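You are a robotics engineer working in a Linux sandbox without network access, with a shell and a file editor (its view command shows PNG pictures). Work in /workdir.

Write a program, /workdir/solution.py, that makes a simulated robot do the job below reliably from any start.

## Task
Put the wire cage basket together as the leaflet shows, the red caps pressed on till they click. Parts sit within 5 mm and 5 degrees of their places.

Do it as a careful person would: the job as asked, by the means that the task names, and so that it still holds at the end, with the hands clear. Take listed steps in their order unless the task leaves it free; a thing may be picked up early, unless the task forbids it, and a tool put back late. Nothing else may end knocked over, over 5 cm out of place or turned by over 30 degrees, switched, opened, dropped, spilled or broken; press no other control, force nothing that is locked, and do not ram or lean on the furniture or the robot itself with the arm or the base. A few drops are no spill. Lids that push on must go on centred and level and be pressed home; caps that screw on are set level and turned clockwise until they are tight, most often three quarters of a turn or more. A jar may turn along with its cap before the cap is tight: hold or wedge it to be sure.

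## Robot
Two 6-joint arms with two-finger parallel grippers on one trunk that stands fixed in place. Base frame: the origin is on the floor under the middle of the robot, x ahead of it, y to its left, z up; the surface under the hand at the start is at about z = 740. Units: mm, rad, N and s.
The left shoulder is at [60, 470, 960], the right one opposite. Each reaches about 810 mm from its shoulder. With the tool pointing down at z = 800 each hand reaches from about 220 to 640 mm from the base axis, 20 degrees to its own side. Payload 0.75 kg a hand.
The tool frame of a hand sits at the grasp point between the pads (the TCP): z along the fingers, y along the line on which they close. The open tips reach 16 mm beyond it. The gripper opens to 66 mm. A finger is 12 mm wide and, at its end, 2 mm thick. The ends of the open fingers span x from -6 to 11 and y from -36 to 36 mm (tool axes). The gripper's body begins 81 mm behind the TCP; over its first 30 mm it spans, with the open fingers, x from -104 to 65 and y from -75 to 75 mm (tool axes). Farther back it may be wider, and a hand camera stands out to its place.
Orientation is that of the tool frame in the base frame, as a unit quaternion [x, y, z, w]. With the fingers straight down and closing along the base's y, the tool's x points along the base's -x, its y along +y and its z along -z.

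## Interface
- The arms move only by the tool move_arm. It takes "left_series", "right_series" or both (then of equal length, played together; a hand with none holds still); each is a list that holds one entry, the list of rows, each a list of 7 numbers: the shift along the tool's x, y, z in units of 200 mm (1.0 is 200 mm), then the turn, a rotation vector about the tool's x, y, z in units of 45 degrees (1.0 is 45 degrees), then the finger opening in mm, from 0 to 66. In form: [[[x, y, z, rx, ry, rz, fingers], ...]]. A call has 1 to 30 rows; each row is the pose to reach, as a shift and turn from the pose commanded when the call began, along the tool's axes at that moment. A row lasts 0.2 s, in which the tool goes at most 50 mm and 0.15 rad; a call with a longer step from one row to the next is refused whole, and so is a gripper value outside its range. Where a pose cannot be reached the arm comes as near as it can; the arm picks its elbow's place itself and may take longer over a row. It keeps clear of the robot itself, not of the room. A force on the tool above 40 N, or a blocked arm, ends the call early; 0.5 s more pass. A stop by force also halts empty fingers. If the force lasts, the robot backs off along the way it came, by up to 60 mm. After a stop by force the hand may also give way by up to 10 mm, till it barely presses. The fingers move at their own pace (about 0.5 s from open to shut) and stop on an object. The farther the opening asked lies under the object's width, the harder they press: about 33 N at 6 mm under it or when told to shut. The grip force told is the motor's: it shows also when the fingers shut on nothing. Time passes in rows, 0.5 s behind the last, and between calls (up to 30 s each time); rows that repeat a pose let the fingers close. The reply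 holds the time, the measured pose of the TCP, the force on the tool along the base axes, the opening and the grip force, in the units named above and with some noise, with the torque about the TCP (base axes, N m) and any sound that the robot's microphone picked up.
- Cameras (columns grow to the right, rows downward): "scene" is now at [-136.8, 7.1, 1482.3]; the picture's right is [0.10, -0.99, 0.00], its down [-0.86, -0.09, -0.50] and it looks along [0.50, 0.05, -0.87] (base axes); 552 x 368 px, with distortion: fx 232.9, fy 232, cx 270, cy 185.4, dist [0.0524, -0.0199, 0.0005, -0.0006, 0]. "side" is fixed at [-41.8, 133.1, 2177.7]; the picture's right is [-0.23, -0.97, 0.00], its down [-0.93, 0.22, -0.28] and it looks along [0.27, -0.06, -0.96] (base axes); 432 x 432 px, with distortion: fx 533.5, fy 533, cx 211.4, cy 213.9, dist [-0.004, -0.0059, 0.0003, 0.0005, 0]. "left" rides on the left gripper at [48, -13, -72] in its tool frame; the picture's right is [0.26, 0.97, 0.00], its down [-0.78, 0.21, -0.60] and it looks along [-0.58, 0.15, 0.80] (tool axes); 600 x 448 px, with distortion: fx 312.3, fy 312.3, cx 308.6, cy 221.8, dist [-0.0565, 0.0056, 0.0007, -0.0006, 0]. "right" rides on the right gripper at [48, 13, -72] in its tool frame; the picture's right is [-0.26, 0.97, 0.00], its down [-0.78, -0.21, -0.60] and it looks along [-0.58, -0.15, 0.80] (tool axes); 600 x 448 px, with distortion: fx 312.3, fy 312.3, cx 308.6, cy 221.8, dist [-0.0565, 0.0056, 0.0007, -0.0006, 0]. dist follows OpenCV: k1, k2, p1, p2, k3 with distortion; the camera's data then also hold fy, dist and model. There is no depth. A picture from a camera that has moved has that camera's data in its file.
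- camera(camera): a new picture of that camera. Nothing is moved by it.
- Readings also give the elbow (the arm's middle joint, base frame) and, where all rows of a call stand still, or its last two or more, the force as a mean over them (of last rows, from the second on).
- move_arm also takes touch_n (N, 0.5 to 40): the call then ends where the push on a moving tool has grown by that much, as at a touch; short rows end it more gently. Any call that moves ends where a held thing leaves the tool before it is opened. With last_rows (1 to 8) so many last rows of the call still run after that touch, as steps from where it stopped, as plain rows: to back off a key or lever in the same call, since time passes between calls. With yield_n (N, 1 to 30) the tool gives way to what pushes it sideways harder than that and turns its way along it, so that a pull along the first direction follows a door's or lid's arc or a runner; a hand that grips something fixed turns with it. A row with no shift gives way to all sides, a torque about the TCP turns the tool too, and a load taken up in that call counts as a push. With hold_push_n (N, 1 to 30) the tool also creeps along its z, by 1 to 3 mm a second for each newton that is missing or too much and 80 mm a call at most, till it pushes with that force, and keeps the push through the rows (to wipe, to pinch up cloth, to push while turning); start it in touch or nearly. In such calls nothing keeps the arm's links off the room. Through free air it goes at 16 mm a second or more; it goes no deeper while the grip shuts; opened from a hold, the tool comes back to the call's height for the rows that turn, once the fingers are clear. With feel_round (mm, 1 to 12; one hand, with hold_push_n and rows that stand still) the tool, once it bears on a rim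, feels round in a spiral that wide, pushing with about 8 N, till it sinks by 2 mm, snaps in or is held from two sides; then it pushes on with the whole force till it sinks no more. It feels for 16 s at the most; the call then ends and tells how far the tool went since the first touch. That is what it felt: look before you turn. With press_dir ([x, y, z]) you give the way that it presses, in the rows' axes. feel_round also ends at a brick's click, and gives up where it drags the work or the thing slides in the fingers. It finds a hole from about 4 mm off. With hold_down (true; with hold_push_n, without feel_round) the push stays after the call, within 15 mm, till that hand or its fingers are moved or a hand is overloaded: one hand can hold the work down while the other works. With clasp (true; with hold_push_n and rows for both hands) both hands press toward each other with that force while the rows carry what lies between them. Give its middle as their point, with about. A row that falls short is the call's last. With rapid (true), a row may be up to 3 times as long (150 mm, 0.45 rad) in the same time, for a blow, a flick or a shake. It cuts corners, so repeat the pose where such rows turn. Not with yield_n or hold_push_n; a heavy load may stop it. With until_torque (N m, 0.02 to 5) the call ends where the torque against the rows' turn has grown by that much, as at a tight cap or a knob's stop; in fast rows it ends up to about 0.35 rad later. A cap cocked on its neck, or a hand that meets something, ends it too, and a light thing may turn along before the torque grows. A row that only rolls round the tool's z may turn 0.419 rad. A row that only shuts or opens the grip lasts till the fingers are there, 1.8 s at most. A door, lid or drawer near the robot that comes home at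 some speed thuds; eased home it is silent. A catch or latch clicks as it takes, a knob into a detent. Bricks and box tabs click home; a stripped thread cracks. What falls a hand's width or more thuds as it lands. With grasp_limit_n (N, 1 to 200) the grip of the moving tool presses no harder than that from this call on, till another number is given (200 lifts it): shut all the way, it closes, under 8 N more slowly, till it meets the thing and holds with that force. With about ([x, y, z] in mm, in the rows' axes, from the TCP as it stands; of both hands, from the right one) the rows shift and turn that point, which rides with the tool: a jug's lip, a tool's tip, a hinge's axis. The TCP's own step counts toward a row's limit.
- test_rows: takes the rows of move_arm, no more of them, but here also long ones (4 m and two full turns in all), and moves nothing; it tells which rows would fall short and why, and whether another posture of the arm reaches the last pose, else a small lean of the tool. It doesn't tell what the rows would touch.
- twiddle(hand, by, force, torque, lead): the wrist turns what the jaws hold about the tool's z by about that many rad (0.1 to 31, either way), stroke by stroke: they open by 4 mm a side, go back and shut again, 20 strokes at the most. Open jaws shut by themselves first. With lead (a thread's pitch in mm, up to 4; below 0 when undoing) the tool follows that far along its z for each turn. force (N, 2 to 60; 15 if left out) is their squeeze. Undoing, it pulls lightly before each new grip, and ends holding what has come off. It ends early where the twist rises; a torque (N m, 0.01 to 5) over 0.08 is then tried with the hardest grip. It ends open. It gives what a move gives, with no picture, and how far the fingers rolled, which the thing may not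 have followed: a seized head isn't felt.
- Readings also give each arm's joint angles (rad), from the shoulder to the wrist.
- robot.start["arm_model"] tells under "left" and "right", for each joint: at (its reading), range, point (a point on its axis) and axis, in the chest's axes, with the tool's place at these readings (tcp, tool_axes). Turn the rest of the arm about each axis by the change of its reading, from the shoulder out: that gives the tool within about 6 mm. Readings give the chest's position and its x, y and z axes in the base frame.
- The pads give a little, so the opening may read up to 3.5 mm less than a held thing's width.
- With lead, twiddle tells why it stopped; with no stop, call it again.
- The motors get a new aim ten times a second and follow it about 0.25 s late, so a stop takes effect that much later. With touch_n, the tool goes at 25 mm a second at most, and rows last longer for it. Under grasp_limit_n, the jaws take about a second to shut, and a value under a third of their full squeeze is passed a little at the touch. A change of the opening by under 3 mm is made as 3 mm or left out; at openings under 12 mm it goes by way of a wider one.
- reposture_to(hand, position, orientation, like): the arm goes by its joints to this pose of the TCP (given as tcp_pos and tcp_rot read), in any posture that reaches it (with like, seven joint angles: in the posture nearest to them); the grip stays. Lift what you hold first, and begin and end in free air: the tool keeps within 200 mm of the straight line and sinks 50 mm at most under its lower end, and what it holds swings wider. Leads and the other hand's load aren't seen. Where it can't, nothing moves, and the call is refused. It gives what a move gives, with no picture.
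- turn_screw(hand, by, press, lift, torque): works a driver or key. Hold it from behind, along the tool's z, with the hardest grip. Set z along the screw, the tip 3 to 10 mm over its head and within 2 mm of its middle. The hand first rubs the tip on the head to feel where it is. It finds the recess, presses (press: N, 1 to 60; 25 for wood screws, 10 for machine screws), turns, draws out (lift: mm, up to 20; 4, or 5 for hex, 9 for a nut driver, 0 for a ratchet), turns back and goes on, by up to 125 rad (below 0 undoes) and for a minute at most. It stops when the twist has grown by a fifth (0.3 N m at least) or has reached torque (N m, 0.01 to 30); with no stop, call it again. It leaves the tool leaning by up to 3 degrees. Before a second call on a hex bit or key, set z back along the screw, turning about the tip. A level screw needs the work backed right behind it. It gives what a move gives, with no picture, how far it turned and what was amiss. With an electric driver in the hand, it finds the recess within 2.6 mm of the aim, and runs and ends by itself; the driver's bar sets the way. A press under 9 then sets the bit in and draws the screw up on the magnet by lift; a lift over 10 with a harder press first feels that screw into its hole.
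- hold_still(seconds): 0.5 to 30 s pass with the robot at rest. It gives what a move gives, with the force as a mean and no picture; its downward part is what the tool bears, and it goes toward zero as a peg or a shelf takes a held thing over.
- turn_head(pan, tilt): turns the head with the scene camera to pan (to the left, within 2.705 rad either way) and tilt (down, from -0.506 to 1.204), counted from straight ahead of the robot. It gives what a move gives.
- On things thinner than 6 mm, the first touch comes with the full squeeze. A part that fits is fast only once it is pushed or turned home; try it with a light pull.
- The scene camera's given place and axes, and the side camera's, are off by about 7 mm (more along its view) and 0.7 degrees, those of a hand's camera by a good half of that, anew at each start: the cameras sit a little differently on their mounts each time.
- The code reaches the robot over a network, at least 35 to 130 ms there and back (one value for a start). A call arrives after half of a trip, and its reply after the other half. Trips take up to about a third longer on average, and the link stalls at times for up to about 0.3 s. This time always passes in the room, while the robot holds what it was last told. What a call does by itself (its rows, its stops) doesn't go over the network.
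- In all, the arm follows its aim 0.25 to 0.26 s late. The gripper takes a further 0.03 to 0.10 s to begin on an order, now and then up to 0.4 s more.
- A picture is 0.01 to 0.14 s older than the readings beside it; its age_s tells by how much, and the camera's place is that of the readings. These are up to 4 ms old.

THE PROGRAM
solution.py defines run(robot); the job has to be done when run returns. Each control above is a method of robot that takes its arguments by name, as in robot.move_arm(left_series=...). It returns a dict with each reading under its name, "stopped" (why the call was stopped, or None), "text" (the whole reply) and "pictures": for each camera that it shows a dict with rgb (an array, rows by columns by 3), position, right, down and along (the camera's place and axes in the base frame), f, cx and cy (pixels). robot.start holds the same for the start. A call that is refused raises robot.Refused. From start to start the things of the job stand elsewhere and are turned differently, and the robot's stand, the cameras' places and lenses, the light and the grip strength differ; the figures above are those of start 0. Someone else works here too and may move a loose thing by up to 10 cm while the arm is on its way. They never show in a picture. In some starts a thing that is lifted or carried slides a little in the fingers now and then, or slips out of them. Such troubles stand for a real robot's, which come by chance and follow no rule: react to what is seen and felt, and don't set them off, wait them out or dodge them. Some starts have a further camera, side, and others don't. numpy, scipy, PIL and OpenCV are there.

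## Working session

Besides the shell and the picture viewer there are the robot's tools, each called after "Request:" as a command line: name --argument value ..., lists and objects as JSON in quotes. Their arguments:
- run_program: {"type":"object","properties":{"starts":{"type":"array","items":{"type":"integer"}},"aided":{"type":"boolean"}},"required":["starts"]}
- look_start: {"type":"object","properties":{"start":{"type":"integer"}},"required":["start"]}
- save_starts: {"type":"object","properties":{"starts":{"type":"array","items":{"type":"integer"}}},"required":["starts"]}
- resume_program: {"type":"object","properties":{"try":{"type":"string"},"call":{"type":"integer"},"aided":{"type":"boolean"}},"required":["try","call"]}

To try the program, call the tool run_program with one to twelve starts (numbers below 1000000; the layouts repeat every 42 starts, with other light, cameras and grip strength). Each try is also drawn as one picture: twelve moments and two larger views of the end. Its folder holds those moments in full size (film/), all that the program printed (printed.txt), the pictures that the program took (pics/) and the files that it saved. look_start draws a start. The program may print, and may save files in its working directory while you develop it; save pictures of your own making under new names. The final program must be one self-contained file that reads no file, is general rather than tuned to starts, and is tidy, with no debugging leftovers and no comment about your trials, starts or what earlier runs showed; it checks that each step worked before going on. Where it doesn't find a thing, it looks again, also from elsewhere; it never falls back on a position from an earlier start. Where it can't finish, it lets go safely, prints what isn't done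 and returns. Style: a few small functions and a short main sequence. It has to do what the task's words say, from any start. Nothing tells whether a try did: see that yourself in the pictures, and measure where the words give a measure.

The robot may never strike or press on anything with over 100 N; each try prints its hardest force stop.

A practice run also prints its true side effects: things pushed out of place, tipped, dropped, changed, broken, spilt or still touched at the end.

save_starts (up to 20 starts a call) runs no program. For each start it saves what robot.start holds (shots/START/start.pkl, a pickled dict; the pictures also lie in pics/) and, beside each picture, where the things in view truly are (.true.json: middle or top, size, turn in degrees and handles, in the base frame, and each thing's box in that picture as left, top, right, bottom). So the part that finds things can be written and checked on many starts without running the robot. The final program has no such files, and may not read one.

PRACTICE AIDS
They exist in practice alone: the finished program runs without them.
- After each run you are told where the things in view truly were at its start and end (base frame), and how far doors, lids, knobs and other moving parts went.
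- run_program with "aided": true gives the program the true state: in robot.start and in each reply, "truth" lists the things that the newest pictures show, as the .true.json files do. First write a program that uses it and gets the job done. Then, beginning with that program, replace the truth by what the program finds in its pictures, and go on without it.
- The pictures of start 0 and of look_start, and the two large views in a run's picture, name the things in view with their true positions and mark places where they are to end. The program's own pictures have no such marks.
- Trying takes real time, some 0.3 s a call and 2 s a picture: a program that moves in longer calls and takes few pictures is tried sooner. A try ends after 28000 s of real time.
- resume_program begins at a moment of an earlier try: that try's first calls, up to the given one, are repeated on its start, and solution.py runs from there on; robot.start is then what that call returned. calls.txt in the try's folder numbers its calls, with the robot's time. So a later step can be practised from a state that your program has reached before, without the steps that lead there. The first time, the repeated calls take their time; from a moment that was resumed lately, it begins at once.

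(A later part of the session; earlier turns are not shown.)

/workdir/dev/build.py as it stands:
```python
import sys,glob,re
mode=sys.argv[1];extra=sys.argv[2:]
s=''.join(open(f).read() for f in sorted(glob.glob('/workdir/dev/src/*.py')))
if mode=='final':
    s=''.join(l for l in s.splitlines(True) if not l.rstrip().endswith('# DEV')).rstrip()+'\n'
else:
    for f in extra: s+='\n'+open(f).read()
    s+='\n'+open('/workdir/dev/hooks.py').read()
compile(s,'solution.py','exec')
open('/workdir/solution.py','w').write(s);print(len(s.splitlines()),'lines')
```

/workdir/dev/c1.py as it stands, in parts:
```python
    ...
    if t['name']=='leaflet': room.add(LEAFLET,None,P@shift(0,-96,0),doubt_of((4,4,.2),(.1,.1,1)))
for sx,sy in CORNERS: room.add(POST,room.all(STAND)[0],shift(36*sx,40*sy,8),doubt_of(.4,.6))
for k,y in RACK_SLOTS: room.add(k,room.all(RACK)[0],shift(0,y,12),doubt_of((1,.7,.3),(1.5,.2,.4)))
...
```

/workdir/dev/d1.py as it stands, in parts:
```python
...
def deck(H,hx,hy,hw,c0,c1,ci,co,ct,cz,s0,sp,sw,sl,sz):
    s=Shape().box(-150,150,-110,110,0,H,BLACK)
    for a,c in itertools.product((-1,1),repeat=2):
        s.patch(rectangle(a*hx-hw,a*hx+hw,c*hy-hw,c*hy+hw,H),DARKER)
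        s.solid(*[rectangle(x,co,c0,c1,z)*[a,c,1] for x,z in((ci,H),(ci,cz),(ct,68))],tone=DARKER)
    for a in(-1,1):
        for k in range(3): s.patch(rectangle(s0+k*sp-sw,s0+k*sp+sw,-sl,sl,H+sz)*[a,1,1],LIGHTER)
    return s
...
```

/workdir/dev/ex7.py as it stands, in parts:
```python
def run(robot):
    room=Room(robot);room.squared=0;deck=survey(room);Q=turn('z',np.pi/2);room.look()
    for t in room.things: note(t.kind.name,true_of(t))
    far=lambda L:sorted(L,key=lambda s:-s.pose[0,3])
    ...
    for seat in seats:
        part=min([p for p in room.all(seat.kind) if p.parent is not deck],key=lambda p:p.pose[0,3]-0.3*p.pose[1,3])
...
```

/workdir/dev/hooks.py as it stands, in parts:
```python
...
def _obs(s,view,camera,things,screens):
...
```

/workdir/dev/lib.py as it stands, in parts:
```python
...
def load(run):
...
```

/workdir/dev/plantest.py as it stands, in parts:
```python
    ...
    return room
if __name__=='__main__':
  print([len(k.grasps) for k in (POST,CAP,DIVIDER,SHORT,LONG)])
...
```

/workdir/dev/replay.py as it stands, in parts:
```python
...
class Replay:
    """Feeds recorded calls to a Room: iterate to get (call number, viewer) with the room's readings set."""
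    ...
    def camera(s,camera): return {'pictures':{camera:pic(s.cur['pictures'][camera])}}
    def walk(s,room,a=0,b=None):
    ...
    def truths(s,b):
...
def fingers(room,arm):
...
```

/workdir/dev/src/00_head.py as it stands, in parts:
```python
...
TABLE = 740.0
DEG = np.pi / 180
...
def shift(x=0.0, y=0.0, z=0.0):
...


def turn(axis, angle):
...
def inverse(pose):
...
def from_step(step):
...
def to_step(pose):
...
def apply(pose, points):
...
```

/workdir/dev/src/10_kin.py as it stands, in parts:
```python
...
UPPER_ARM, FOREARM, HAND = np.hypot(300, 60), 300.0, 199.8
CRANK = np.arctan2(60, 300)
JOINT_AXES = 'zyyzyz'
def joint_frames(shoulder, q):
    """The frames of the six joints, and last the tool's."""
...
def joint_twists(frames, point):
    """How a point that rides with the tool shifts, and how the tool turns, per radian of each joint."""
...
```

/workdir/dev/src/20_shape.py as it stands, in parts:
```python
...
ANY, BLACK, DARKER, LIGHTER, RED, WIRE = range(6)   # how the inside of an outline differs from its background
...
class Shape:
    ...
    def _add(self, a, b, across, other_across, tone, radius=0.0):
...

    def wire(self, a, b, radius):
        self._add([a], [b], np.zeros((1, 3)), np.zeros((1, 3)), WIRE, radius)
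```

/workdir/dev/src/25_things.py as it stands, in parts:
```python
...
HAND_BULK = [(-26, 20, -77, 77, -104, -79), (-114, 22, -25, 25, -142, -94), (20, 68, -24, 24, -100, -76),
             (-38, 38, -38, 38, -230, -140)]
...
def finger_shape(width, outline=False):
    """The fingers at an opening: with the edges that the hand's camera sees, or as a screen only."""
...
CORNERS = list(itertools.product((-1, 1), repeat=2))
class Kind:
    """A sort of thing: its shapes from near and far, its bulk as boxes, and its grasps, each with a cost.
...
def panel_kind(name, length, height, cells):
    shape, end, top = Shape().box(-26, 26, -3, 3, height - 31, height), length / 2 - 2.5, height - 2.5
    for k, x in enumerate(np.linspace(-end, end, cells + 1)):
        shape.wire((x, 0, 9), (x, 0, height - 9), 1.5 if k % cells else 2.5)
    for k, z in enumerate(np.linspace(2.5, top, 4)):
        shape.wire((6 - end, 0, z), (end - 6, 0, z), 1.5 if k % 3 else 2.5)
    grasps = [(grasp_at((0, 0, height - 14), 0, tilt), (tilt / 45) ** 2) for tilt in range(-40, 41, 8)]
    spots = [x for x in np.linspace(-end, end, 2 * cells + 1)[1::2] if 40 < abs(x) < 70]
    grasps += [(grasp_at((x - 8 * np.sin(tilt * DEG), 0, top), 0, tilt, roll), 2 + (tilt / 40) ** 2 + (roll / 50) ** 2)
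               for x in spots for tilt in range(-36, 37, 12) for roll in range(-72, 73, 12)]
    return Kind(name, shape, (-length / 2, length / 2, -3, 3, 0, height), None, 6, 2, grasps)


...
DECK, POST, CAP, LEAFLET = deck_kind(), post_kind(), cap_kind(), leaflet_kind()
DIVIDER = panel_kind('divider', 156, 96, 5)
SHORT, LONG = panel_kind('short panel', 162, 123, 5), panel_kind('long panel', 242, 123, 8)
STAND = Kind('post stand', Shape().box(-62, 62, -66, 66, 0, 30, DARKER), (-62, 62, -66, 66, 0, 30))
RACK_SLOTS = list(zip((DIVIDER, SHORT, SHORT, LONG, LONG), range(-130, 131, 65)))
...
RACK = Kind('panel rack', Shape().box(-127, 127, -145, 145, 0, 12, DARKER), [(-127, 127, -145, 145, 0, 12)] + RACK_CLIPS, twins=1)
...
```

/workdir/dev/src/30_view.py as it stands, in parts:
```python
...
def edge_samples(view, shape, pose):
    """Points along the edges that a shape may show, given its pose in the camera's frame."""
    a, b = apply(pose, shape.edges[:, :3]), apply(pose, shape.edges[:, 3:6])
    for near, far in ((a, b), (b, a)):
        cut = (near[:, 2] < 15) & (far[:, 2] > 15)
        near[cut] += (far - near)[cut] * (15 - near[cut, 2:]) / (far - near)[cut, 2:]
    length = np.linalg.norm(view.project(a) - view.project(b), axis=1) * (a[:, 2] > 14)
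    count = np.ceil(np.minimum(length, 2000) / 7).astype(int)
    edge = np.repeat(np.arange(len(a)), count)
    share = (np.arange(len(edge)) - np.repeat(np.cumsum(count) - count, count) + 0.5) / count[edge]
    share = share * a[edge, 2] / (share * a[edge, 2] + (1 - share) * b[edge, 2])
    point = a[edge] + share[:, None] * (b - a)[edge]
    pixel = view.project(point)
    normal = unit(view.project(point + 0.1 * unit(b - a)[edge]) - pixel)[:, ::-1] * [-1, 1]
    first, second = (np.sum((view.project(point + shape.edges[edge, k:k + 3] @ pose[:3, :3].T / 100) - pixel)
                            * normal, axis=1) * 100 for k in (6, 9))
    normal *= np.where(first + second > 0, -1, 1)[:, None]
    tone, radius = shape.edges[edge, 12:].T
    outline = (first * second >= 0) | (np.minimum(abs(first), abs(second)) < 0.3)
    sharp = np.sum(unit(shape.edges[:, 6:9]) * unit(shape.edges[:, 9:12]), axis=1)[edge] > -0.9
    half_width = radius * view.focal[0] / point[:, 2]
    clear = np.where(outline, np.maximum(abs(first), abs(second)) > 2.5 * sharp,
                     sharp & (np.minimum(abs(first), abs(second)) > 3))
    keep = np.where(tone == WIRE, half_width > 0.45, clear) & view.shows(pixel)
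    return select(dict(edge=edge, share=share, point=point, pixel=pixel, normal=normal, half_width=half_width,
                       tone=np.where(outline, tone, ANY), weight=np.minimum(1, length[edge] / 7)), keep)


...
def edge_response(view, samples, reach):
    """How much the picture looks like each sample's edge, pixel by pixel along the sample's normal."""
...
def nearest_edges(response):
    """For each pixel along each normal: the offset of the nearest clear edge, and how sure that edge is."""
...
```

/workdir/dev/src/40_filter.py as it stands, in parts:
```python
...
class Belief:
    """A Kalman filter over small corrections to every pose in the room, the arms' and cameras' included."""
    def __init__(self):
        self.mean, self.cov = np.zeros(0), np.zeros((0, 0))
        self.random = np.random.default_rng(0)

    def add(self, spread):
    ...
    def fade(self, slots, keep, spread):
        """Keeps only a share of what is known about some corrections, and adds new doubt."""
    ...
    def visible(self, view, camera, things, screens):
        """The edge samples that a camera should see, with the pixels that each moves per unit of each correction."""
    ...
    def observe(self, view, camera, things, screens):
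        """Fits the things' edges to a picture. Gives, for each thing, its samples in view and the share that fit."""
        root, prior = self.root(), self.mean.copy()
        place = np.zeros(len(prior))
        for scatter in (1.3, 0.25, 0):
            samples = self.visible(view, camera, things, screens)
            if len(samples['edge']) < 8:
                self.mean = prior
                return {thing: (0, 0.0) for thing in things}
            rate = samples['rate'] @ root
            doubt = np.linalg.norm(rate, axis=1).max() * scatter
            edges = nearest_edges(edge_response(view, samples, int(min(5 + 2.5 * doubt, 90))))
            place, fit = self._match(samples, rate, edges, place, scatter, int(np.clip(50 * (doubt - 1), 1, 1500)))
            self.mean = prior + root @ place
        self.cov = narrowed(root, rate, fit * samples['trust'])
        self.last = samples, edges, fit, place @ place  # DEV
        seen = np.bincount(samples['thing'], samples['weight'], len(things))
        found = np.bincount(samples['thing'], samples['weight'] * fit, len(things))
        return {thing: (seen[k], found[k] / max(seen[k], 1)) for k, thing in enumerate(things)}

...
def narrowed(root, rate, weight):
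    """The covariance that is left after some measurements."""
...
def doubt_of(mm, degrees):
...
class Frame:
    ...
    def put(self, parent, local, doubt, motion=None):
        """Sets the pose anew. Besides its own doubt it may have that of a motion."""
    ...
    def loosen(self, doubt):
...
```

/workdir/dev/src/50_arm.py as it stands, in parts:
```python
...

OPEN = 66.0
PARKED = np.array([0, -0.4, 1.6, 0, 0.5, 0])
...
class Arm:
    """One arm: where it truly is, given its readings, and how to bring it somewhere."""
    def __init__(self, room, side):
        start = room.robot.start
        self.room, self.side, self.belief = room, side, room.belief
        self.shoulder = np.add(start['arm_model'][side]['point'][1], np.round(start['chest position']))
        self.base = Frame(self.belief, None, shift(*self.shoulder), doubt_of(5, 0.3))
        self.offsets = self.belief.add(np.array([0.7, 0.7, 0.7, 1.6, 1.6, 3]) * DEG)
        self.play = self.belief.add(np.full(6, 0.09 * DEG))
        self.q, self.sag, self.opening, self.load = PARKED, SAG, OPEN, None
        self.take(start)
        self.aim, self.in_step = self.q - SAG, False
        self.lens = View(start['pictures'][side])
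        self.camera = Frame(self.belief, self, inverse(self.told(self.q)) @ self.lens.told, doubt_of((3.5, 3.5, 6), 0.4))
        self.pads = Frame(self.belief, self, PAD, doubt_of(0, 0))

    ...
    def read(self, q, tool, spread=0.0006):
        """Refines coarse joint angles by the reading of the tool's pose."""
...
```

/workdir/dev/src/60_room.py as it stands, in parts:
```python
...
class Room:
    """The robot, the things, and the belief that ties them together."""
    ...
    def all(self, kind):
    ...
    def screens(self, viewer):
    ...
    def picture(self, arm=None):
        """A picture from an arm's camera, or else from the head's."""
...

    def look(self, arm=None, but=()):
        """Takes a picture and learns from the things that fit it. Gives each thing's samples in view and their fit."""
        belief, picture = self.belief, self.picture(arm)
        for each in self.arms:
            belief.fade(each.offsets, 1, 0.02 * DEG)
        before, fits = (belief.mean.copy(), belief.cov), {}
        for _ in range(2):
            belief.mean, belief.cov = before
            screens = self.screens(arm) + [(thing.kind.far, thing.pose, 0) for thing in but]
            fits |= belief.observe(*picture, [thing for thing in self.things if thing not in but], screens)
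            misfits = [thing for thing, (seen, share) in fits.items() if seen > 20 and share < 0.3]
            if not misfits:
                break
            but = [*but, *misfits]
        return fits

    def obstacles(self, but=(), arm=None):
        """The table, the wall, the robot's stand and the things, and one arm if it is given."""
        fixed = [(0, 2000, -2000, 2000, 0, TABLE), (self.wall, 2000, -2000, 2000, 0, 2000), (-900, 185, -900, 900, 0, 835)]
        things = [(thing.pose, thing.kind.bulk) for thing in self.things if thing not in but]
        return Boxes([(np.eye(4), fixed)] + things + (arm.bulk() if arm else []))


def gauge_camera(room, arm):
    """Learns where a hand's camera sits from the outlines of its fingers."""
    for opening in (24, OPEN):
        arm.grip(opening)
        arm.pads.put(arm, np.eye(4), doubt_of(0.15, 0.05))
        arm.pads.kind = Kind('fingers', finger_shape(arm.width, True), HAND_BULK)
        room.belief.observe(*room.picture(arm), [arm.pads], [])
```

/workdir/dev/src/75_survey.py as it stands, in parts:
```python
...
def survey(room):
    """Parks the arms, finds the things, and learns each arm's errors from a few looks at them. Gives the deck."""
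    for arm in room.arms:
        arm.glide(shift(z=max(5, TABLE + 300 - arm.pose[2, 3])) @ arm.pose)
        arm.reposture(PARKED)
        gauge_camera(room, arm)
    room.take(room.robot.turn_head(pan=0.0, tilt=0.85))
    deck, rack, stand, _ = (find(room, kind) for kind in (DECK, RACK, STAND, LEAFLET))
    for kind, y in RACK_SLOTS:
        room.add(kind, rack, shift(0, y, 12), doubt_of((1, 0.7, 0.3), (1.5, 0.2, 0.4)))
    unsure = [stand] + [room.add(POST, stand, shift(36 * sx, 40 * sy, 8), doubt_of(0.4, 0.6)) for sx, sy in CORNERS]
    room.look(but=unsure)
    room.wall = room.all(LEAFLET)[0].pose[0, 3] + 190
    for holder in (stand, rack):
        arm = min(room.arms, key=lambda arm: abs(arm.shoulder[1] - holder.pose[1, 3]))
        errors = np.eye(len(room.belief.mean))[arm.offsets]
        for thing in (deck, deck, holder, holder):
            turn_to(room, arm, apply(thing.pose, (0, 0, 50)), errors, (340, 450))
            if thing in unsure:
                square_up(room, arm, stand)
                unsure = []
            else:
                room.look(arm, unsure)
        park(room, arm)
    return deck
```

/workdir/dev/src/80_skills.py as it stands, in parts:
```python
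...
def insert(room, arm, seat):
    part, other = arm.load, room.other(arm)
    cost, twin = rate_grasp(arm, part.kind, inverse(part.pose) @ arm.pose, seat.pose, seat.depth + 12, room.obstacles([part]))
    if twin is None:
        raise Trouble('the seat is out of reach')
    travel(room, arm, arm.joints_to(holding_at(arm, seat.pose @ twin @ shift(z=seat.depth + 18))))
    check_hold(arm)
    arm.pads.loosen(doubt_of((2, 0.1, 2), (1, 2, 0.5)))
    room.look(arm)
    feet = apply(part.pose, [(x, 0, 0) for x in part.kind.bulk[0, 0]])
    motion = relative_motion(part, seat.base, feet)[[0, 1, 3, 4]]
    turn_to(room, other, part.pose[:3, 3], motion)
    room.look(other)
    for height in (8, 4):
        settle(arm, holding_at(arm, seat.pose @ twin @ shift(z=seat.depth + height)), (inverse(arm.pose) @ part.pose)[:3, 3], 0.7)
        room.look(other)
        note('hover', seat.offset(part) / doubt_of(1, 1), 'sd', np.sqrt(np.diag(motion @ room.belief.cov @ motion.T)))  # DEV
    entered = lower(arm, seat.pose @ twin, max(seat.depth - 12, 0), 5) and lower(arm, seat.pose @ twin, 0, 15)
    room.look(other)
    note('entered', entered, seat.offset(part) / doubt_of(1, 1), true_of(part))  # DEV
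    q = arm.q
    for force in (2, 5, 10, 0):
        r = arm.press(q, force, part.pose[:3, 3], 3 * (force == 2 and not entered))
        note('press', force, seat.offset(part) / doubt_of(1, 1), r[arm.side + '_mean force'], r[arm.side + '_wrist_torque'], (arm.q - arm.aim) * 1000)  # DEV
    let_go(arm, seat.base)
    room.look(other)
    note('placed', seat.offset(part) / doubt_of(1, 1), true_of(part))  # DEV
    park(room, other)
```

View /tmp/m.png

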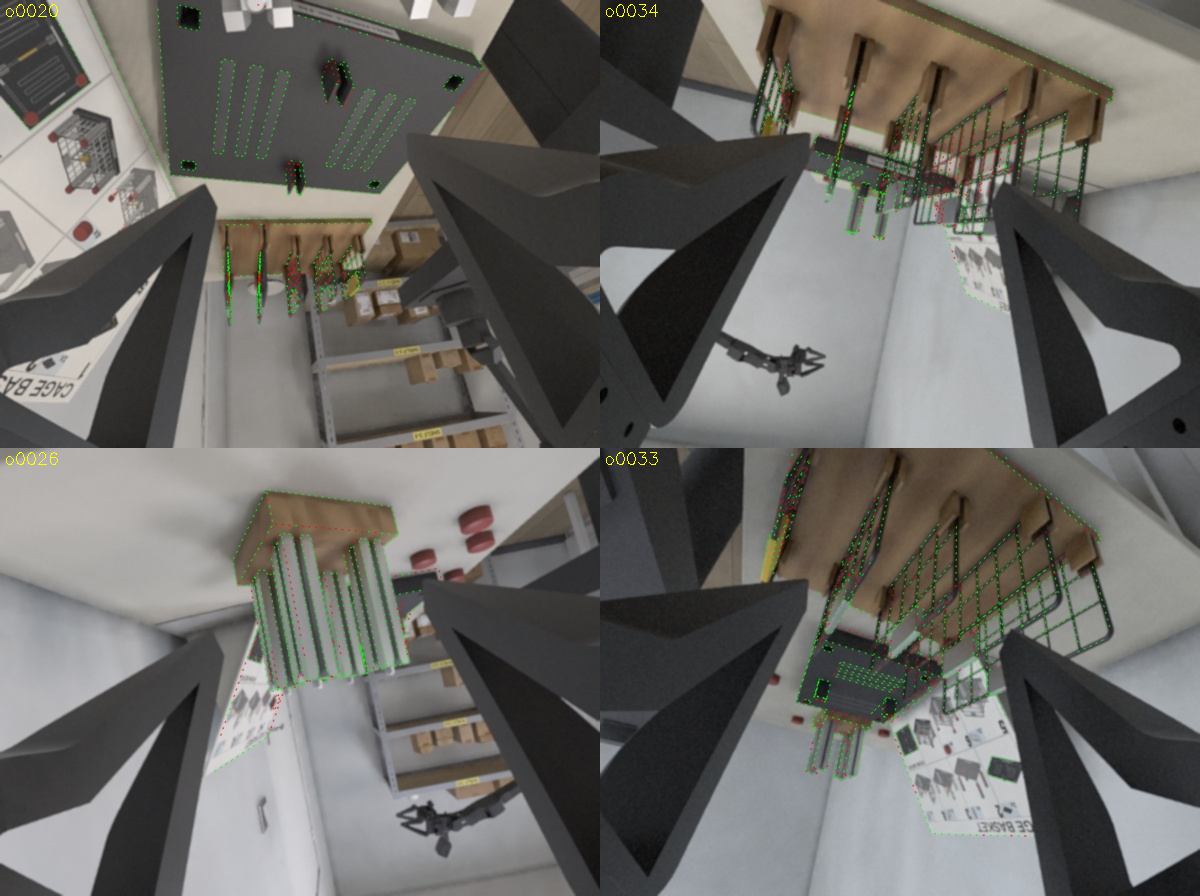

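```bash
cd /workdir/dev; python3 - <<'E'
p='src/20_shape.py';s=open(p).read()
s=s.replace('''    def wire(self, a, b, radius):
        self._add([a], [b], np.zeros((1, 3)), np.zeros((1, 3)), WIRE, radius)

''','''    def wire(self, a, b, radius, to_next):
        self._add([a], [b], [to_next], [to_next], WIRE, radius)
''')
open(p,'w').write(s)
p='src/25_things.py';s=open(p).read()
s=s.replace("1.5 if k % cells else 2.5)","1.5 if k % cells else 2.5, (30, 0, 0))").replace("1.5 if k % 3 else 2.5)","1.5 if k % 3 else 2.5, (0, 0, 40 if k < 3 else 200))")
open(p,'w').write(s)
p='src/30_view.py';s=open(p).read()
s=s.replace("half_width > 0.45, clear)","(half_width > 0.6) & (abs(first) > 2 * half_width + 5), clear)")
open(p,'w').write(s)
p='src/75_survey.py';s=open(p).read()
s=s.replace("doubt_of((1, 0.7, 0.3), (1.5, 0.2, 0.4))","doubt_of((0.8, 0.5, 0.2), (0.9, 0.1, 0.2))")
open(p,'w').write(s)
E
grep -E "^\[(18|20|22|24) " ../runs/012_start22/log.txt | cut -c1-200; grep "post est" ../runs/012_start22/log.txt; sed -i 's/^for sx,sy in CORNERS: room.add(POST/if not room.all(STAND):\n    pp=[t for t in plantest.truths(int(sys.argv[1].split("start")[1])) if "corner" in t["name"]];room.add(STAND,None,shift(*np.mean([t["centre"] for t in pp],0)[:2],TABLE)@turn("z",pp[0]["yaw"]*DEG),z)\n&/' c1.py; python3 c1.py 012_start22 40 0.3 | cut -c1-220
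```

```text
[18 14s]   look head m4 de0:115/68(d17) ra1:35/88(d12) le2:72/91(d19) di3:22/79(d15) sh4:23/70(d14) sh5:24/66(d12) lo6:29/67(d11) lo7:24/73(d10)
[20 20s]   look right m32 de0:365/77(d15) ra1:62/73(d13) le2:111/91(d15) di3:36/48(d14) sh4:46/45(d14) sh5:55/37(d14) lo6:85/44(d14) lo7:86/70(d13)
[22 25s]   look right m17 de0:312/69(d3) ra1:87/78(d4) le2:93/89 di3:84/69(d4) sh4:112/60(d4) sh5:88/45(d4) lo6:91/57(d4) lo7:55/44(d4)
[24 31s]   look right m30 de0:100/71 ra1:12/93 st2:71/59(d16) le3:81/78 po9:106/77(d15) po10:133/92(d15) po11:44/61(d17) po12:75/82(d18)
[24 31s]   look right m31 de0:99/71 ra1:12/93 st2:68/34(d14) le3:79/78 po9:38/48(d16) po10:106/50(d11) po11:69/83(d16) po12:132/92(d13)
[24 31s] square 3.70 3.07
[37 63s] post est-true [ 7.3 -4.   0.5] yaw -120.0 tilt 0
[37 63s] post est-true [ 7.8 -3.3  0.5] yaw -120.0 tilt 0
[37 63s] post est-true [ 8.6 -7.1  0.9] yaw -120.0 tilt 0
[37 63s] post est-true [ 9.2 -5.4 -0.1] yaw -120.0 tilt 0
18 None le:72/92 pa:35/88 de:115/68 po:19/70 po:15/31 po:12/53 po:15/77 po:12/54 di:23/79 sh:23/70 sh:25/65 lo:29/67 lo:18/80
    head [ 0.3 -5.3  7.2 -0.   0.5 -0.8]
20 right le:136/91 pa:63/73 de:365/77 di:12/67 sh:12/62 sh:12/51 lo:29/46 lo:34/79
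    q [ 34.4  32.3  45.5  19.7  86.9 -52.4] off [ 0.7 -0.1 -0.1 -3.5 -1.3  0.8] play [0.12, -0.01, -0.01, -0.12, -0.04, 0.01] base [-4.5  3.8 -1.6 -0.2 -0.1  0.1] cam [-2.6  0.5  2.7  0.1 -0.1 -0.2]
22 right le:89/92 pa:87/77 de:312/69 po:52/80 po:26/67 po:12/75 po:36/86 di:84/69 sh:112/63 sh:86/46 lo:91/57 lo:54/48
    q [ 90.2  31.   81.2 -51.2  63.6  97.8] off [ 1.   0.2 -0.1 -3.8 -1.5  1.1] play [0.23, 0.12, 0.03, -0.09, -0.07, -0.04] base [-4.6  2.5 -0.8 -0.1 -0.2  0.2] cam [-2.8  0.4  2.6  0.1  0.  -0.2]
24 right le:81/79 pa:12/93 de:99/70 po:72/77 po:16/66 po:42/52 po:73/89 po:112/83
    q [ -11.4   14.2  120.4   71.7   53.1 -121.1] off [ 0.9  0.2  0.2 -3.9 -1.8  1.1] play [-0.03, -0.05, 0.1, -0.09, -0.08, -0.0] base [-5.5  2.6  0.7 -0.2 -0.2  0.2] cam [-2.8  0.4  2.6  0.   0.1 -0.2]
26 right le:54/77 de:19/50 po:80/70 po:95/72 po:119/79 po:146/93 po:165/77
    q [ -13.2   59.9   36.4   51.7  100.5 -107.3] off [ 0.9  0.1  0.2 -3.9 -1.7  1. ] play [0.01, 0.05, -0.04, -0.04, 0.05, -0.12] base [-5.2  2.6  0.3 -0.2 -0.2  0.2] cam [-2.8  0.4  2.6  0.   0.1 -0.2]
29 left le:35/95 de:366/67 po:41/75 po:44/40 po:42/27 po:27/43 po:28/19
    q [ -9.8  36.2  53.7 -24.5  92.1  95. ] off [-0.1 -0.2 -0.   0.3 -1.2 -0.4] play [-0.01, -0.04, -0.0, 0.01, -0.04, -0.0] base [-4.9 -0.1 -1.8  0.  -0.  -0. ] cam [-2.2  1.6 -0.4  0.3  0.   0.2]
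31 left le:73/81 pa:77/75 de:312/56 po:52/73 po:20/63 po:20/53 di:62/54 sh:97/63 sh:57/57 lo:58/65 lo:41/57
    q [ -93.    10.5  116.4   54.2   70.5 -120.7] off [-0.   0.  -0.7  0.2 -1.2 -0.3] play [-0.12, -0.03, -0.17, -0.09, -0.09, -0.06] base [-7.2 -1.6 -0.8  0.   0.1 -0. ] cam [-2.1  1.7 -0.5  0.4  0.   0.2]
33 left le:67/84 pa:55/84 de:186/66 di:108/69 sh:193/56 sh:145/47 lo:167/56 lo:159/67
    q [ -5.6 -27.4 134.    2.6  49.7  -6.1] off [ 0.   0.2 -0.8  0.2 -1.2 -0.4] play [-0.03, -0.07, -0.03, -0.05, 0.16, 0.04] base [-8.  -1.2  0.2 -0.   0.1  0. ] cam [-2.   1.8 -0.5  0.4 -0.   0.2]
35 left le:67/62 pa:102/65 de:83/51 po:12/51 po:24/59 po:23/53 po:24/57 po:10/43 di:23/25 sh:48/40 sh:116/57 lo:179/59 lo:133/72
    q [ 48.9  32.4  88.4 -41.7  90.7 131.5] off [-0.1  0.3 -1.1  0.3 -1.  -0.4] play [-0.0, 0.22, -0.17, 0.15, 0.06, 0.13] base [-8.2 -0.1 -0.4  0.   0.2 -0. ] cam [-2.   1.8 -0.5  0.4 -0.   0.2]
37 None le:72/91 pa:35/88 de:115/67 po:20/68 po:15/31 po:11/49 po:13/74 po:11/47 di:22/79 sh:23/69 sh:24/64 lo:29/66 lo:17/80
    head [ 0.4 -3.2  6.9  0.1  0.5 -0.8]
leaflet [0.8 0.2 0.  0.1 0.1 0.3]
panel rack [-0.2  0.2 -0.  -0.   0.  -0.3]
deck [-0.  -0.2  0.  -0.   0.   0.3]
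post stand [ 0.1  0.2  0.  -0.   0.   0.2]
post [-0.4 -0.4  0.6 -0.5  0.4 -0.1]
post [ 0.   0.   0.1 -0.4  0.6 -0.5]
post [ 0.2  0.1 -0.2  0.   0.  -0.3]
post [ 0.   0.  -0.4 -0.1 -0.1 -0.2]
divider [-0.3  0.1 -0.1 -0.3  0.2  0.2]
short panel [-0.  -0.3 -0.1 -0.6  0.1 -0.2]
short panel [ 0.1  0.1 -0.  -0.2  0.1 -0. ]
long panel [ 0.   0.4 -0.2 -0.1 -0.  -0.1]
long panel [ 0.1  0.2 -0.3 -0.5  0.  -0. ]
```

```bash
cd /workdir/dev; cat > m1.py <<'E'
# collect per-view linearised measurements with a free camera pose per view, then compare arm error models
from replay import *
import plantest
out=[]
for run in sys.argv[1:]:
    R=Replay(run);room=Room(R);B=room.belief;z=doubt_of((.35,.35,.1),(.02,.02,.3));N=int(run.split('start')[1])
    T={t['name']:t for t in plantest.truths(N)[::-1]+R.truths(37)[::-1]}
    for t in T.values():
        P=shift(*t['centre'][:2],TABLE)@turn('z',t.get('yaw',0)*DEG)
        for key,kind in (('deck',DECK),('stand',STAND),('rack',RACK)):
            if key in t['name']: room.add(kind,None,P,z)
        if t['name']=='leaflet': room.add(LEAFLET,None,P@shift(0,-96,0),doubt_of((4,4,.5),(.1,.1,1)))
    if not room.all(STAND):
        pp=[t for t in plantest.truths(N) if "corner" in t["name"]];room.add(STAND,None,shift(*np.mean([t["centre"] for t in pp],0)[:2],TABLE)@turn("z",pp[0]["yaw"]*DEG),z)
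    for sx,sy in CORNERS: room.add(POST,room.all(STAND)[0],shift(36*sx,40*sy,8),doubt_of(.3,.3))
    if not room.all(RACK): continue
    for k,y in RACK_SLOTS: room.add(k,room.all(RACK)[0],shift(0,y,12),doubt_of((.8,.5,.2),(.9,.1,.2)))
    ts=np.concatenate([t.slots for t in room.things]);P0=B.cov[np.ix_(ts,ts)].copy();V=[];cam={}
    for k,a in R.walk(room,0,38):
        if k<13: fingers(room,a);cam[a.side]=(B.mean[a.camera.slots].copy(),B.cov[np.ix_(a.camera.slots,a.camera.slots)].copy());continue
        if k<18 or not a: continue
        B.fade(a.play,0,np.full(6,.3*DEG))
        v,c=room.picture(a);r=B.observe(v,c,room.things,room.screens(a))
        s=B.visible(v,c,room.things,room.screens(a));off,sure=nearest_edges(edge_response(v,s,5));off,sure=off[:,5],sure[:,5]
        w=sure*np.exp(-.5*off**2/(.64+s['noise2']))*s['trust']
        Rc=s['rate'][:,c.slots];Rt=s['rate'][:,ts]
        # y = Rc*(camera twist from c.pose) + Rt*(things corrections)
        V.append(dict(side=a.side,q=a.q.copy(),eye=c.pose,local=c.local,sh=a.shoulder,Rc=Rc,Rt=Rt,y=off+Rt@B.mean[ts],w=w))
    out.append((run,P0,cam,V))
pickle.dump(out,open('/tmp/m1.pkl','wb'))
E
python3 m1.py 012_start{1,2,6,10,15,22} 2>&1 | tail -3
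cat > m2.py <<'E'
from replay import *
from scipy.optimize import minimize
from scipy.linalg import block_diag
D=pickle.load(open('/tmp/m1.pkl','rb'))
def grav(q):
    F=joint_frames((0,0,0),q);pts=[(2,apply(F[1],(0,0,200)),.8),(3,apply(F[2],(0,0,150)),.7),(6,apply(F[6],(-15,0,-120)),.9)]
    return sum(-joint_twists(F,p)[2]*m*9.81e-3*(np.arange(6)<n) for n,p,m in pts)
groups=dict(baseT=3,baseR=3,off=6,linkT=9,linkR=15,flex=6,scale=6,sin1=12,sin2=12,back=6)
def eye(v,p,camx):
    g=dict(zip(groups,np.split(p,np.cumsum(list(groups.values()))[:-1])));q=v['q'];G=v['G']
    e=(g['off']+g['flex']*G/[1,3,2,1,1,.3]+g['scale']*(q-PARKED)+g['sin1'][:6]*np.sin(q)+g['sin1'][6:]*np.cos(q)+g['sin2'][:6]*np.sin(2*q)+g['sin2'][6:]*np.cos(2*q)+g['back']*np.tanh(G/.05))*DEG
    pose=shift(*v['sh'])@from_step(np.r_[g['baseT'],g['baseR']*DEG])
    for j,(axis,angle,length) in enumerate(zip(JOINT_AXES,q+e+[0,CRANK,-CRANK,0,0,0],(0,UPPER_ARM,FOREARM,0,0,HAND))):
        pose=pose@turn(axis,angle)@shift(z=length)
        if j in(0,1,2): pose=pose@shift(*g['linkT'][3*j:3*j+3])
        if j<5: pose=pose@from_step(np.r_[0,0,0,g['linkR'][3*j:3*j+3]*DEG])
    return pose@v['local']@from_step(camx)
n=sum(groups.values());M=[]
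for run,P0,cam,V in D:
    nt=len(P0);N=nt+2*(n+6)+6*len(V);H=np.zeros((N,N));b=np.zeros(N)
    for si,side in enumerate(('left','right')):
        W=[v for v in V if v['side']==side]
        for v in W: v['G']=grav(v['q'])
        from scipy.optimize import least_squares
        x=least_squares(lambda x:np.concatenate([to_step(inverse(v['eye'])@eye(v,np.r_[x,np.zeros(n-12)],cam[side][0]))/doubt_of(1,.2) for v in W]+[x/np.r_[5,5,5,.3,.3,.3,1,1,1,2,2,3]]),np.zeros(12)).x
        p0=np.r_[x,np.zeros(n-12)]
        for v in W:
            f=lambda p:to_step(inverse(v['eye'])@eye(v,p,cam[side][0]));f0=f(p0)
            J=np.array([(f(p0+.01*e)-f0)/.01 for e in np.eye(n)]).T
            A=np.zeros((len(v['y']),N));A[:,:nt]=v['Rt'];o=nt+si*(n+6);A[:,o:o+n]=v['Rc']@J;A[:,o+n:o+n+6]=v['Rc']
            o=nt+2*(n+6)+6*[id(u) for u in V].index(id(v));A[:,o:o+6]=v['Rc']@J[:,6:12]
            y=v['y']-v['Rc']@(f0-J@p0);H+=A.T@(A*v['w'][:,None]);b+=A.T@(y*v['w'])
    M.append((H,b,P0,cam,len(V)))
def ev(h):
    sd=np.concatenate([np.broadcast_to(h.get(g,0),k) for g,k in groups.items()]);tot=0
    for H,b,P0,cam,nv in M:
        L=block_diag(np.linalg.cholesky(P0),*[m for s in('left','right') for m in(np.diag(sd),np.linalg.cholesky(cam[s][1]*h.get('cam',1)))],np.diag(np.tile(np.broadcast_to(h['play'],6),nv)))
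        K=np.eye(len(b))+L.T@H@L;u=L.T@b;tot+=.5*u@np.linalg.solve(K,u)-.5*np.linalg.slogdet(K)[1]
    return tot
h0=dict(baseT=5,baseR=.3,off=np.array([.7,.7,.7,1.6,1.6,3]),play=.09);e0=ev(h0)
if __name__=='__main__':
  for g,vals in dict(play=(.03,.06,.12,.2),baseT=(2,3.5),baseR=(.1,.2),cam=(4,16),linkT=(.5,1,2),linkR=(.05,.1,.2),flex=(.1,.2,.4),scale=(.1,.2,.4),sin1=(.1,.2,.4),sin2=(.05,.1,.2),back=(.05,.1,.2)).items():
    print(g,[(v,[round(ev({**h0,'play':p,g:v})-e0,1) for p in (.03,.06,.09)]) for v in vals])
E
python3 m2.py | sed 's/np.float64//g'
```

```text
play [(0.03, [(8.4), (8.4), (8.4)]), (0.06, [(13.6), (13.6), (13.6)]), (0.12, [(-17.2), (-17.2), (-17.2)]), (0.2, [(-62.8), (-62.8), (-62.8)])]
baseT [(2, [(9.1), (15.0), (2.1)]), (3.5, [(14.6), (19.8), (6.3)])]
baseR [(0.1, [(6.1), (14.9), (3.3)]), (0.2, [(12.6), (17.9), (4.2)])]
cam [(4, [(18.3), (11.4), (-7.2)]), (16, [(11.8), (-0.2), (-21.1)])]
linkT [(0.5, [(28.2), (20.0), (1.2)]), (1, [(22.6), (12.9), (-6.4)]), (2, [(1.5), (-8.4), (-27.1)])]
linkR [(0.05, [(7.6), (10.3), (-2.5)]), (0.1, [(3.2), (3.4), (-8.4)]), (0.2, [(-11.8), (-13.3), (-23.6)])]
flex [(0.1, [(7.6), (11.8), (-1.9)]), (0.2, [(0.8), (4.9), (-8.4)]), (0.4, [(-12.1), (-8.7), (-21.7)])]
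scale [(0.1, [(12.3), (8.3), (-6.7)]), (0.2, [(-3.7), (-7.1), (-20.9)]), (0.4, [(-35.6), (-36.8), (-48.6)])]
sin1 [(0.1, [(15.8), (9.4), (-5.6)]), (0.2, [(-2.3), (-7.8), (-20.8)]), (0.4, [(-44.4), (-47.2), (-56.5)])]
sin2 [(0.05, [(17.9), (10.9), (-3.8)]), (0.1, [(8.1), (-0.6), (-14.4)]), (0.2, [(-25.7), (-32.2), (-42.7)])]
back [(0.05, [(15.7), (14.8), (-0.3)]), (0.1, [(14.8), (13.4), (-2.3)]), (0.2, [(6.9), (6.3), (-9.1)])]
```

```bash
cd /workdir/dev; sed -i 's/doubt_of(0.4, 0.6)) for sx/doubt_of(0.2, 0.2)) for sx/' src/75_survey.py; sed -i 's/0.09 \* DEG/PLAY/; s/doubt_of(5, 0.3)/doubt_of(4, 0.22)/; s/^OPEN = 66.0/OPEN = 66.0\nPLAY = 0.08 * DEG/' src/50_arm.py
cat > r1.py <<'E'
from replay import *
import plantest
turn_to=park=lambda *a,**k:None
Arm.glide=Arm.reposture=Arm.grip=lambda *a,**k:None
_pic=Room.picture;_obs=Belief.observe;LOG=[]
def note(*a):
    if a[0]=='square': LOG.append(f'sq {a[1]:.1f} {a[2]:.1f}')
def picture(s,arm=None):
    if not hasattr(s,'w'): s.w=s.robot.walk(s)
    k,a=next(s.w);assert a is arm,(k,a,arm);return _pic(s,arm)
Room.picture=picture
def gauge_camera(room,arm):
    for _ in range(2):
        p=room.picture(arm);arm.pads.put(arm, np.eye(4), doubt_of(0.15, 0.05));arm.pads.kind = Kind('fingers', finger_shape(arm.width, True), HAND_BULK);_obs(room.belief,*p,[arm.pads],[])
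def obs(s,v,c,t,sc):
    r=_obs(s,v,c,t,sc);g=lambda ks:(lambda a:f"{sum(n*f for n,f in a)/sum(n for n,f in a)*100:.0f}" if a else '-')([r[x] for x in t if x.kind in ks and r[x][0]>8])
    LOG.append(f"m{s.last[3]:.0f} d{g([DECK])} p{g([POST])} w{g([SHORT,LONG,DIVIDER])}");return r
Belief.observe=obs
for run in sys.argv[1:]:
    R=Replay(run);R.turn_head=lambda **k:R.C[12][2];room=Room(R);LOG.clear();deck=survey(room)
    T=plantest.truths(int(run.split('start')[1])%42)+R.truths(36);E=[];C=[]
    for t in room.things:
        if t.kind in(DECK,POST,SHORT,LONG,DIVIDER):
            c=apply(t.pose,t.kind.middle+[0,0,18*(t.kind is DECK)]);E.append(min((c-x['centre'] for x in T),key=np.linalg.norm));C.append(c)
    E=np.array(E);C=np.array(C);C-=C.mean(0);E-=E.mean(0);r=np.cross([0,0,1],C);E-=r*np.sum(r*E)/np.sum(r*r)
    print(run,' | '.join(LOG),'\n    err',np.linalg.norm(E,axis=1))
E
python3 r1.py 012_start{1,2,6,10,15,22}
```

```text
find deck 0.590566098690033
find panel rack 0.5163646340370178
find post stand 0.4021405577659607
find leaflet 0.4621725380420685Traceback (most recent call last):
  File "/workdir/dev/r1.py", line 20, in <module>
    R=Replay(run);R.turn_head=lambda **k:R.C[12][2];room=Room(R);LOG.clear();deck=survey(room)
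                                                                                  ~~~~~~^^^^^^
  File "/workdir/dev/src/75_survey.py", line 72, in survey
    turn_to(room, arm, apply(thing.pose, (0, 0, 50)), errors, (340, 450))
    ~~~~~~~^^^^^^^^^^^^^^^^^^^^^^^^^^^^^^^^^^^^^^^^^^^^^^^^^^^^^^^^^^^^^^
  File "/workdir/dev/src/70_plan.py", line 152, in turn_to
    travel(room, arm, min(postures, key=doubt_left), OPEN)
    ~~~~~~^^^^^^^^^^^^^^^^^^^^^^^^^^^^^^^^^^^^^^^^^^^^^^^^
  File "/workdir/dev/src/70_plan.py", line 51, in travel
    arm.follow(corners or [goal], opening, 0.8 if arm.load else 1.0, rest=2)
    ~~~~~~~~~~^^^^^^^^^^^^^^^^^^^^^^^^^^^^^^^^^^^^^^^^^^^^^^^^^^^^^^^^^^^^^^
  File "/workdir/dev/src/50_arm.py", line 127, in follow
    return self.send(rows + rows[-1:] * rest, opening)
           ~~~~~~~~~^^^^^^^^^^^^^^^^^^^^^^^^^^^^^^^^^^
  File "/workdir/dev/src/50_arm.py", line 105, in send
    reply = self.room.take(self.room.robot.move_arm(**{self.side + '_series': [rows]}))
                           ^^^^^^^^^^^^^^^^^^^^^^^^
AttributeError: 'Replay' object has no attribute 'move_arm'
```

```bash
cd /workdir/dev; sed -i "1s/.*/exec(open('\/workdir\/dev\/replay.py').read())/" r1.py; python3 r1.py 012_start{1,2,6,10,15,22}
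```

```text
012_start1 m9 d77 p- w76 | m11 d65 p- w48 | m5 d66 p- w69 | m9 d55 p79 w56 | m25 d55 p53 w56 | sq 3.9 2.7 | m13 d57 p76 w52 | m4 d69 p66 w- | m17 d58 p67 w66 | m24 d63 p61 w63 | m9 d71 p- w62 
    err [0.4 0.5 0.5 0.3 0.8 0.6 0.4 0.3 0.6 0.7]
012_start2 m6 d68 p- w65 | m20 d71 p- w58 | m5 d72 p- w76 | m19 d61 p60 w79 | m10 d61 p84 w80 | sq 2.7 4.0 | m4 d68 p85 w61 | m3 d66 p66 w- | m7 d68 p74 w71 | m6 d61 p78 w62 | m12 d61 p- w66 
    err [0.3 0.7 0.6 0.6 0.5 0.4 0.5 0.7 0.8 0.9]
012_start6 m3 d75 p- w78 | m6 d73 p- w71 | m11 d82 p- w73 | m9 d63 p85 w- | m19 d64 p65 w- | sq 4.3 3.2 | m5 d67 p78 w55 | m4 d77 p79 w0 | m7 d77 p65 w73 | m17 d64 p- w70 | m3 d76 p- w73 
    err [0.2 0.7 0.2 0.3 0.7 0.1 0.4 0.4 0.4 0.5]
012_start10 m3 d73 p- w69 | m18 d46 p- w45 | m8 d46 p- w56 | m12 d55 p- w66 | m7 d51 p71 w41 | m6 d52 p61 w41 | sq 3.6 2.9 | m6 d68 p61 w- | m7 d73 p49 w- | m7 d60 p67 w72 | m19 d63 p63 w66 | m12 d55 p- w61 
    err [0.3 0.5 0.3 0.3 0.5 0.7 0.4 0.9 0.9 0.4]
012_start15 m5 d72 p- w73 | m4 d69 p- w54 | m7 d78 p- w71 | m16 d64 p50 w63 | m9 d64 p75 w60 | sq 2.5 3.7 | m7 d67 p73 w- | m18 d57 p29 w62 | m17 d57 p40 w61 | m7 d82 p- w75 | m11 d67 p78 w71 | m5 d72 p64 w73 
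    err [0.5 0.7 0.4 0.4 0.2 1.3 0.9 0.6 1.  0.7]
012_start22 m5 d68 p- w72 | m15 d77 p- w63 | m16 d69 p- w56 | m12 d70 p81 w- | m32 d70 p69 w- | sq 3.6 2.8 | m95 d54 p79 w- | m2 d66 p33 w- | m2 d66 p39 w- | m10 d57 p57 w59 | m12 d66 p- w58 | m8 d53 p37 w59 | m8 d53 p42 w59 
    err [0.6 1.2 1.5 0.5 1.1 0.7 0.4 0.3 2.8 2.1]
```

```bash
cd /workdir/dev; cat >> r1.py <<'E'
    if len(sys.argv)==2:
        st=room.all(STAND)[0];print(to_step(st.pose)/doubt_of(1,1),to_step(deck.pose)/doubt_of(1,1),[room.belief.mean[p.slots]/doubt_of(1,1) for p in room.all(POST)]);pickle.dump(IM,open('/tmp/im.pkl','wb'))
E
sed -i 's/^    LOG.append(f"m/    IM.append(overlay(v,s.last[0],s.last[2],2));LOG.append(f"m/; s/;LOG=\[\]/;LOG=[];IM=[]/' r1.py; python3 r1.py 012_start22 | tail -1; python3 -c "
import pickle,cv2,numpy as np
I=pickle.load(open('/tmp/im.pkl','rb'));cv2.imwrite('/tmp/m.png',np.hstack([I[3][:700,300:1000],I[5][:700,300:1000]]))"
```

```text
[ 614.6 -207.5  740.1    0.    -0.    59.1] [529.5 139.8 740.1   0.    0.   85.1] [array([ 0.4, -0.2, -0.1,  0.1,  0.4, -0.2]), array([-0.1,  0. ,  0. , -0.1,  0.1, -0.2]), array([-0.2, -0. ,  0.1,  0.1, -0.4, -0.1]), array([-0.4, -0.4,  0. ,  0.3, -0.7, -0.2])]
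```

View /tmp/m.png

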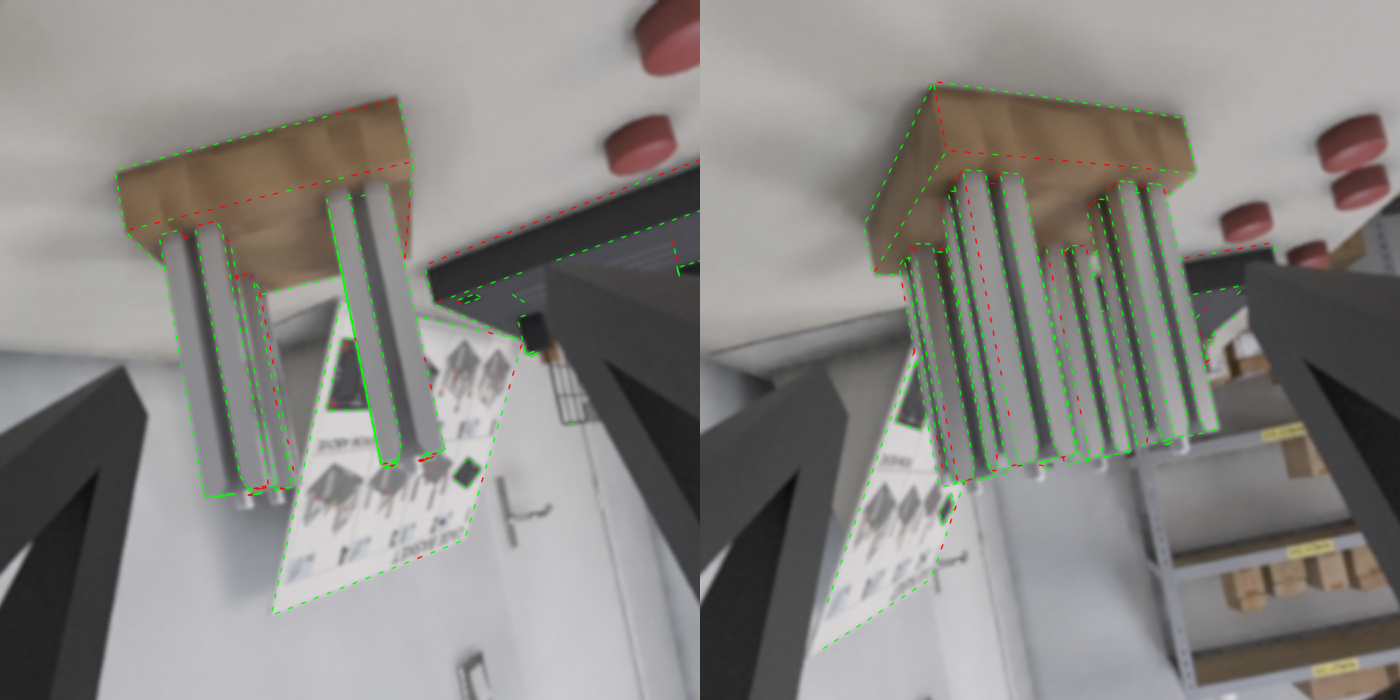

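```bash
cd /workdir/dev; python3 - <<'E'
p='src/40_filter.py';s=open(p).read()
s=s.replace("""        self.cov = narrowed(root, rate, fit * samples['trust'])
""","""        self.cov, self.surprise = narrowed(root, rate, fit * samples['trust']), place @ place
""").replace("self.mean, self.cov = np.zeros(0), np.zeros((0, 0))","self.mean, self.cov, self.surprise = np.zeros(0), np.zeros((0, 0)), 0.0")
open(p,'w').write(s)
p='src/60_room.py';s=open(p).read()
a=s.index("    def look(self");b=s.index("    def obstacles")
s=s[:a]+'''    def look(self, arm=None, but=()):
        return self.study(*self.picture(arm), but)

    def study(self, view, camera, but=()):
        """Learns from the things that fit a picture. Gives each thing's samples in view and the share that fit."""
        def observe(left_out):
            screens = self.screens(camera.parent) + [(thing.kind.far, thing.pose, 0) for thing in left_out]
            return belief.observe(view, camera, [thing for thing in self.things if thing not in left_out], screens)

        belief = self.belief
        before = belief.mean.copy(), belief.cov
        fits = observe(but)
        misfits = [thing for thing, (seen, share) in fits.items() if seen > 20 and share < 0.3]
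        if len(misfits) == len(fits):
            belief.mean, belief.cov = before
        elif misfits or belief.surprise > 35:
            belief.mean, belief.cov = before
            self.relax(6 * (belief.surprise > 35))
            fits |= observe([*but, *misfits])
        self.relax(1)
        return fits

    def relax(self, scale):
        """Lets a little doubt creep back in, so that no false match is believed for good."""
        for arm in self.arms:
            self.belief.fade(arm.offsets, 1, scale * 0.015 * DEG)
            arm.camera.loosen(scale * doubt_of(0.02, 0.005))
        for thing in self.things:
            thing.loosen(scale * (doubt_of(0.03, 0.03) if thing.parent else doubt_of((0.1, 0.1, 0), (0, 0, 0.06))))

'''+s[b:]
open(p,'w').write(s)
p='src/75_survey.py';s=open(p).read()
s=s.replace("""        errors = np.eye(len(room.belief.mean))[arm.offsets]
""","").replace("""            turn_to(room, arm, apply(thing.pose, (0, 0, 50)), errors, (340, 450))
""","""            errors = np.eye(len(room.belief.mean))[[*arm.offsets, thing.slots[5]]]
            turn_to(room, arm, apply(thing.pose, (0, 0, 50)), errors, (340, 450))
""")
open(p,'w').write(s)
p='src/80_skills.py';s=open(p).read()
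s=s.replace("for force in (2, 5, 10, 0):","for force in (2, 5, 0):")
open(p,'w').write(s)
E
python3 r1.py 012_start{22,15}; python3 build.py dev ex7.py
```

```text
012_start22 m5 d68 p- w72 | m16 d77 p- w63 | m16 d69 p- w57 | m13 d70 p81 w- | m32 d70 p69 w- | sq 3.6 2.8 | m94 d54 p79 w- | m40 d53 p81 w- | m4 d66 p33 w12 | m5 d66 p43 w- | m8 d56 p63 w60 | m12 d66 p- w59 | m25 d53 p54 w60 
    err [0.8 1.3 1.4 0.3 0.7 0.4 0.5 1.3 1.4 0.5]
012_start15 m5 d72 p- w73 | m4 d69 p- w54 | m7 d78 p- w72 | m18 d64 p50 w60 | m9 d64 p75 w59 | sq 2.5 3.7 | m7 d67 p73 w- | m18 d57 p29 w62 | m18 d57 p38 w61 | m8 d82 p- w75 | m12 d67 p80 w72 | m6 d72 p63 w73 
    err [0.5 0.7 0.4 0.4 0.2 1.3 0.9 0.5 0.9 0.7]
1277 lines
```

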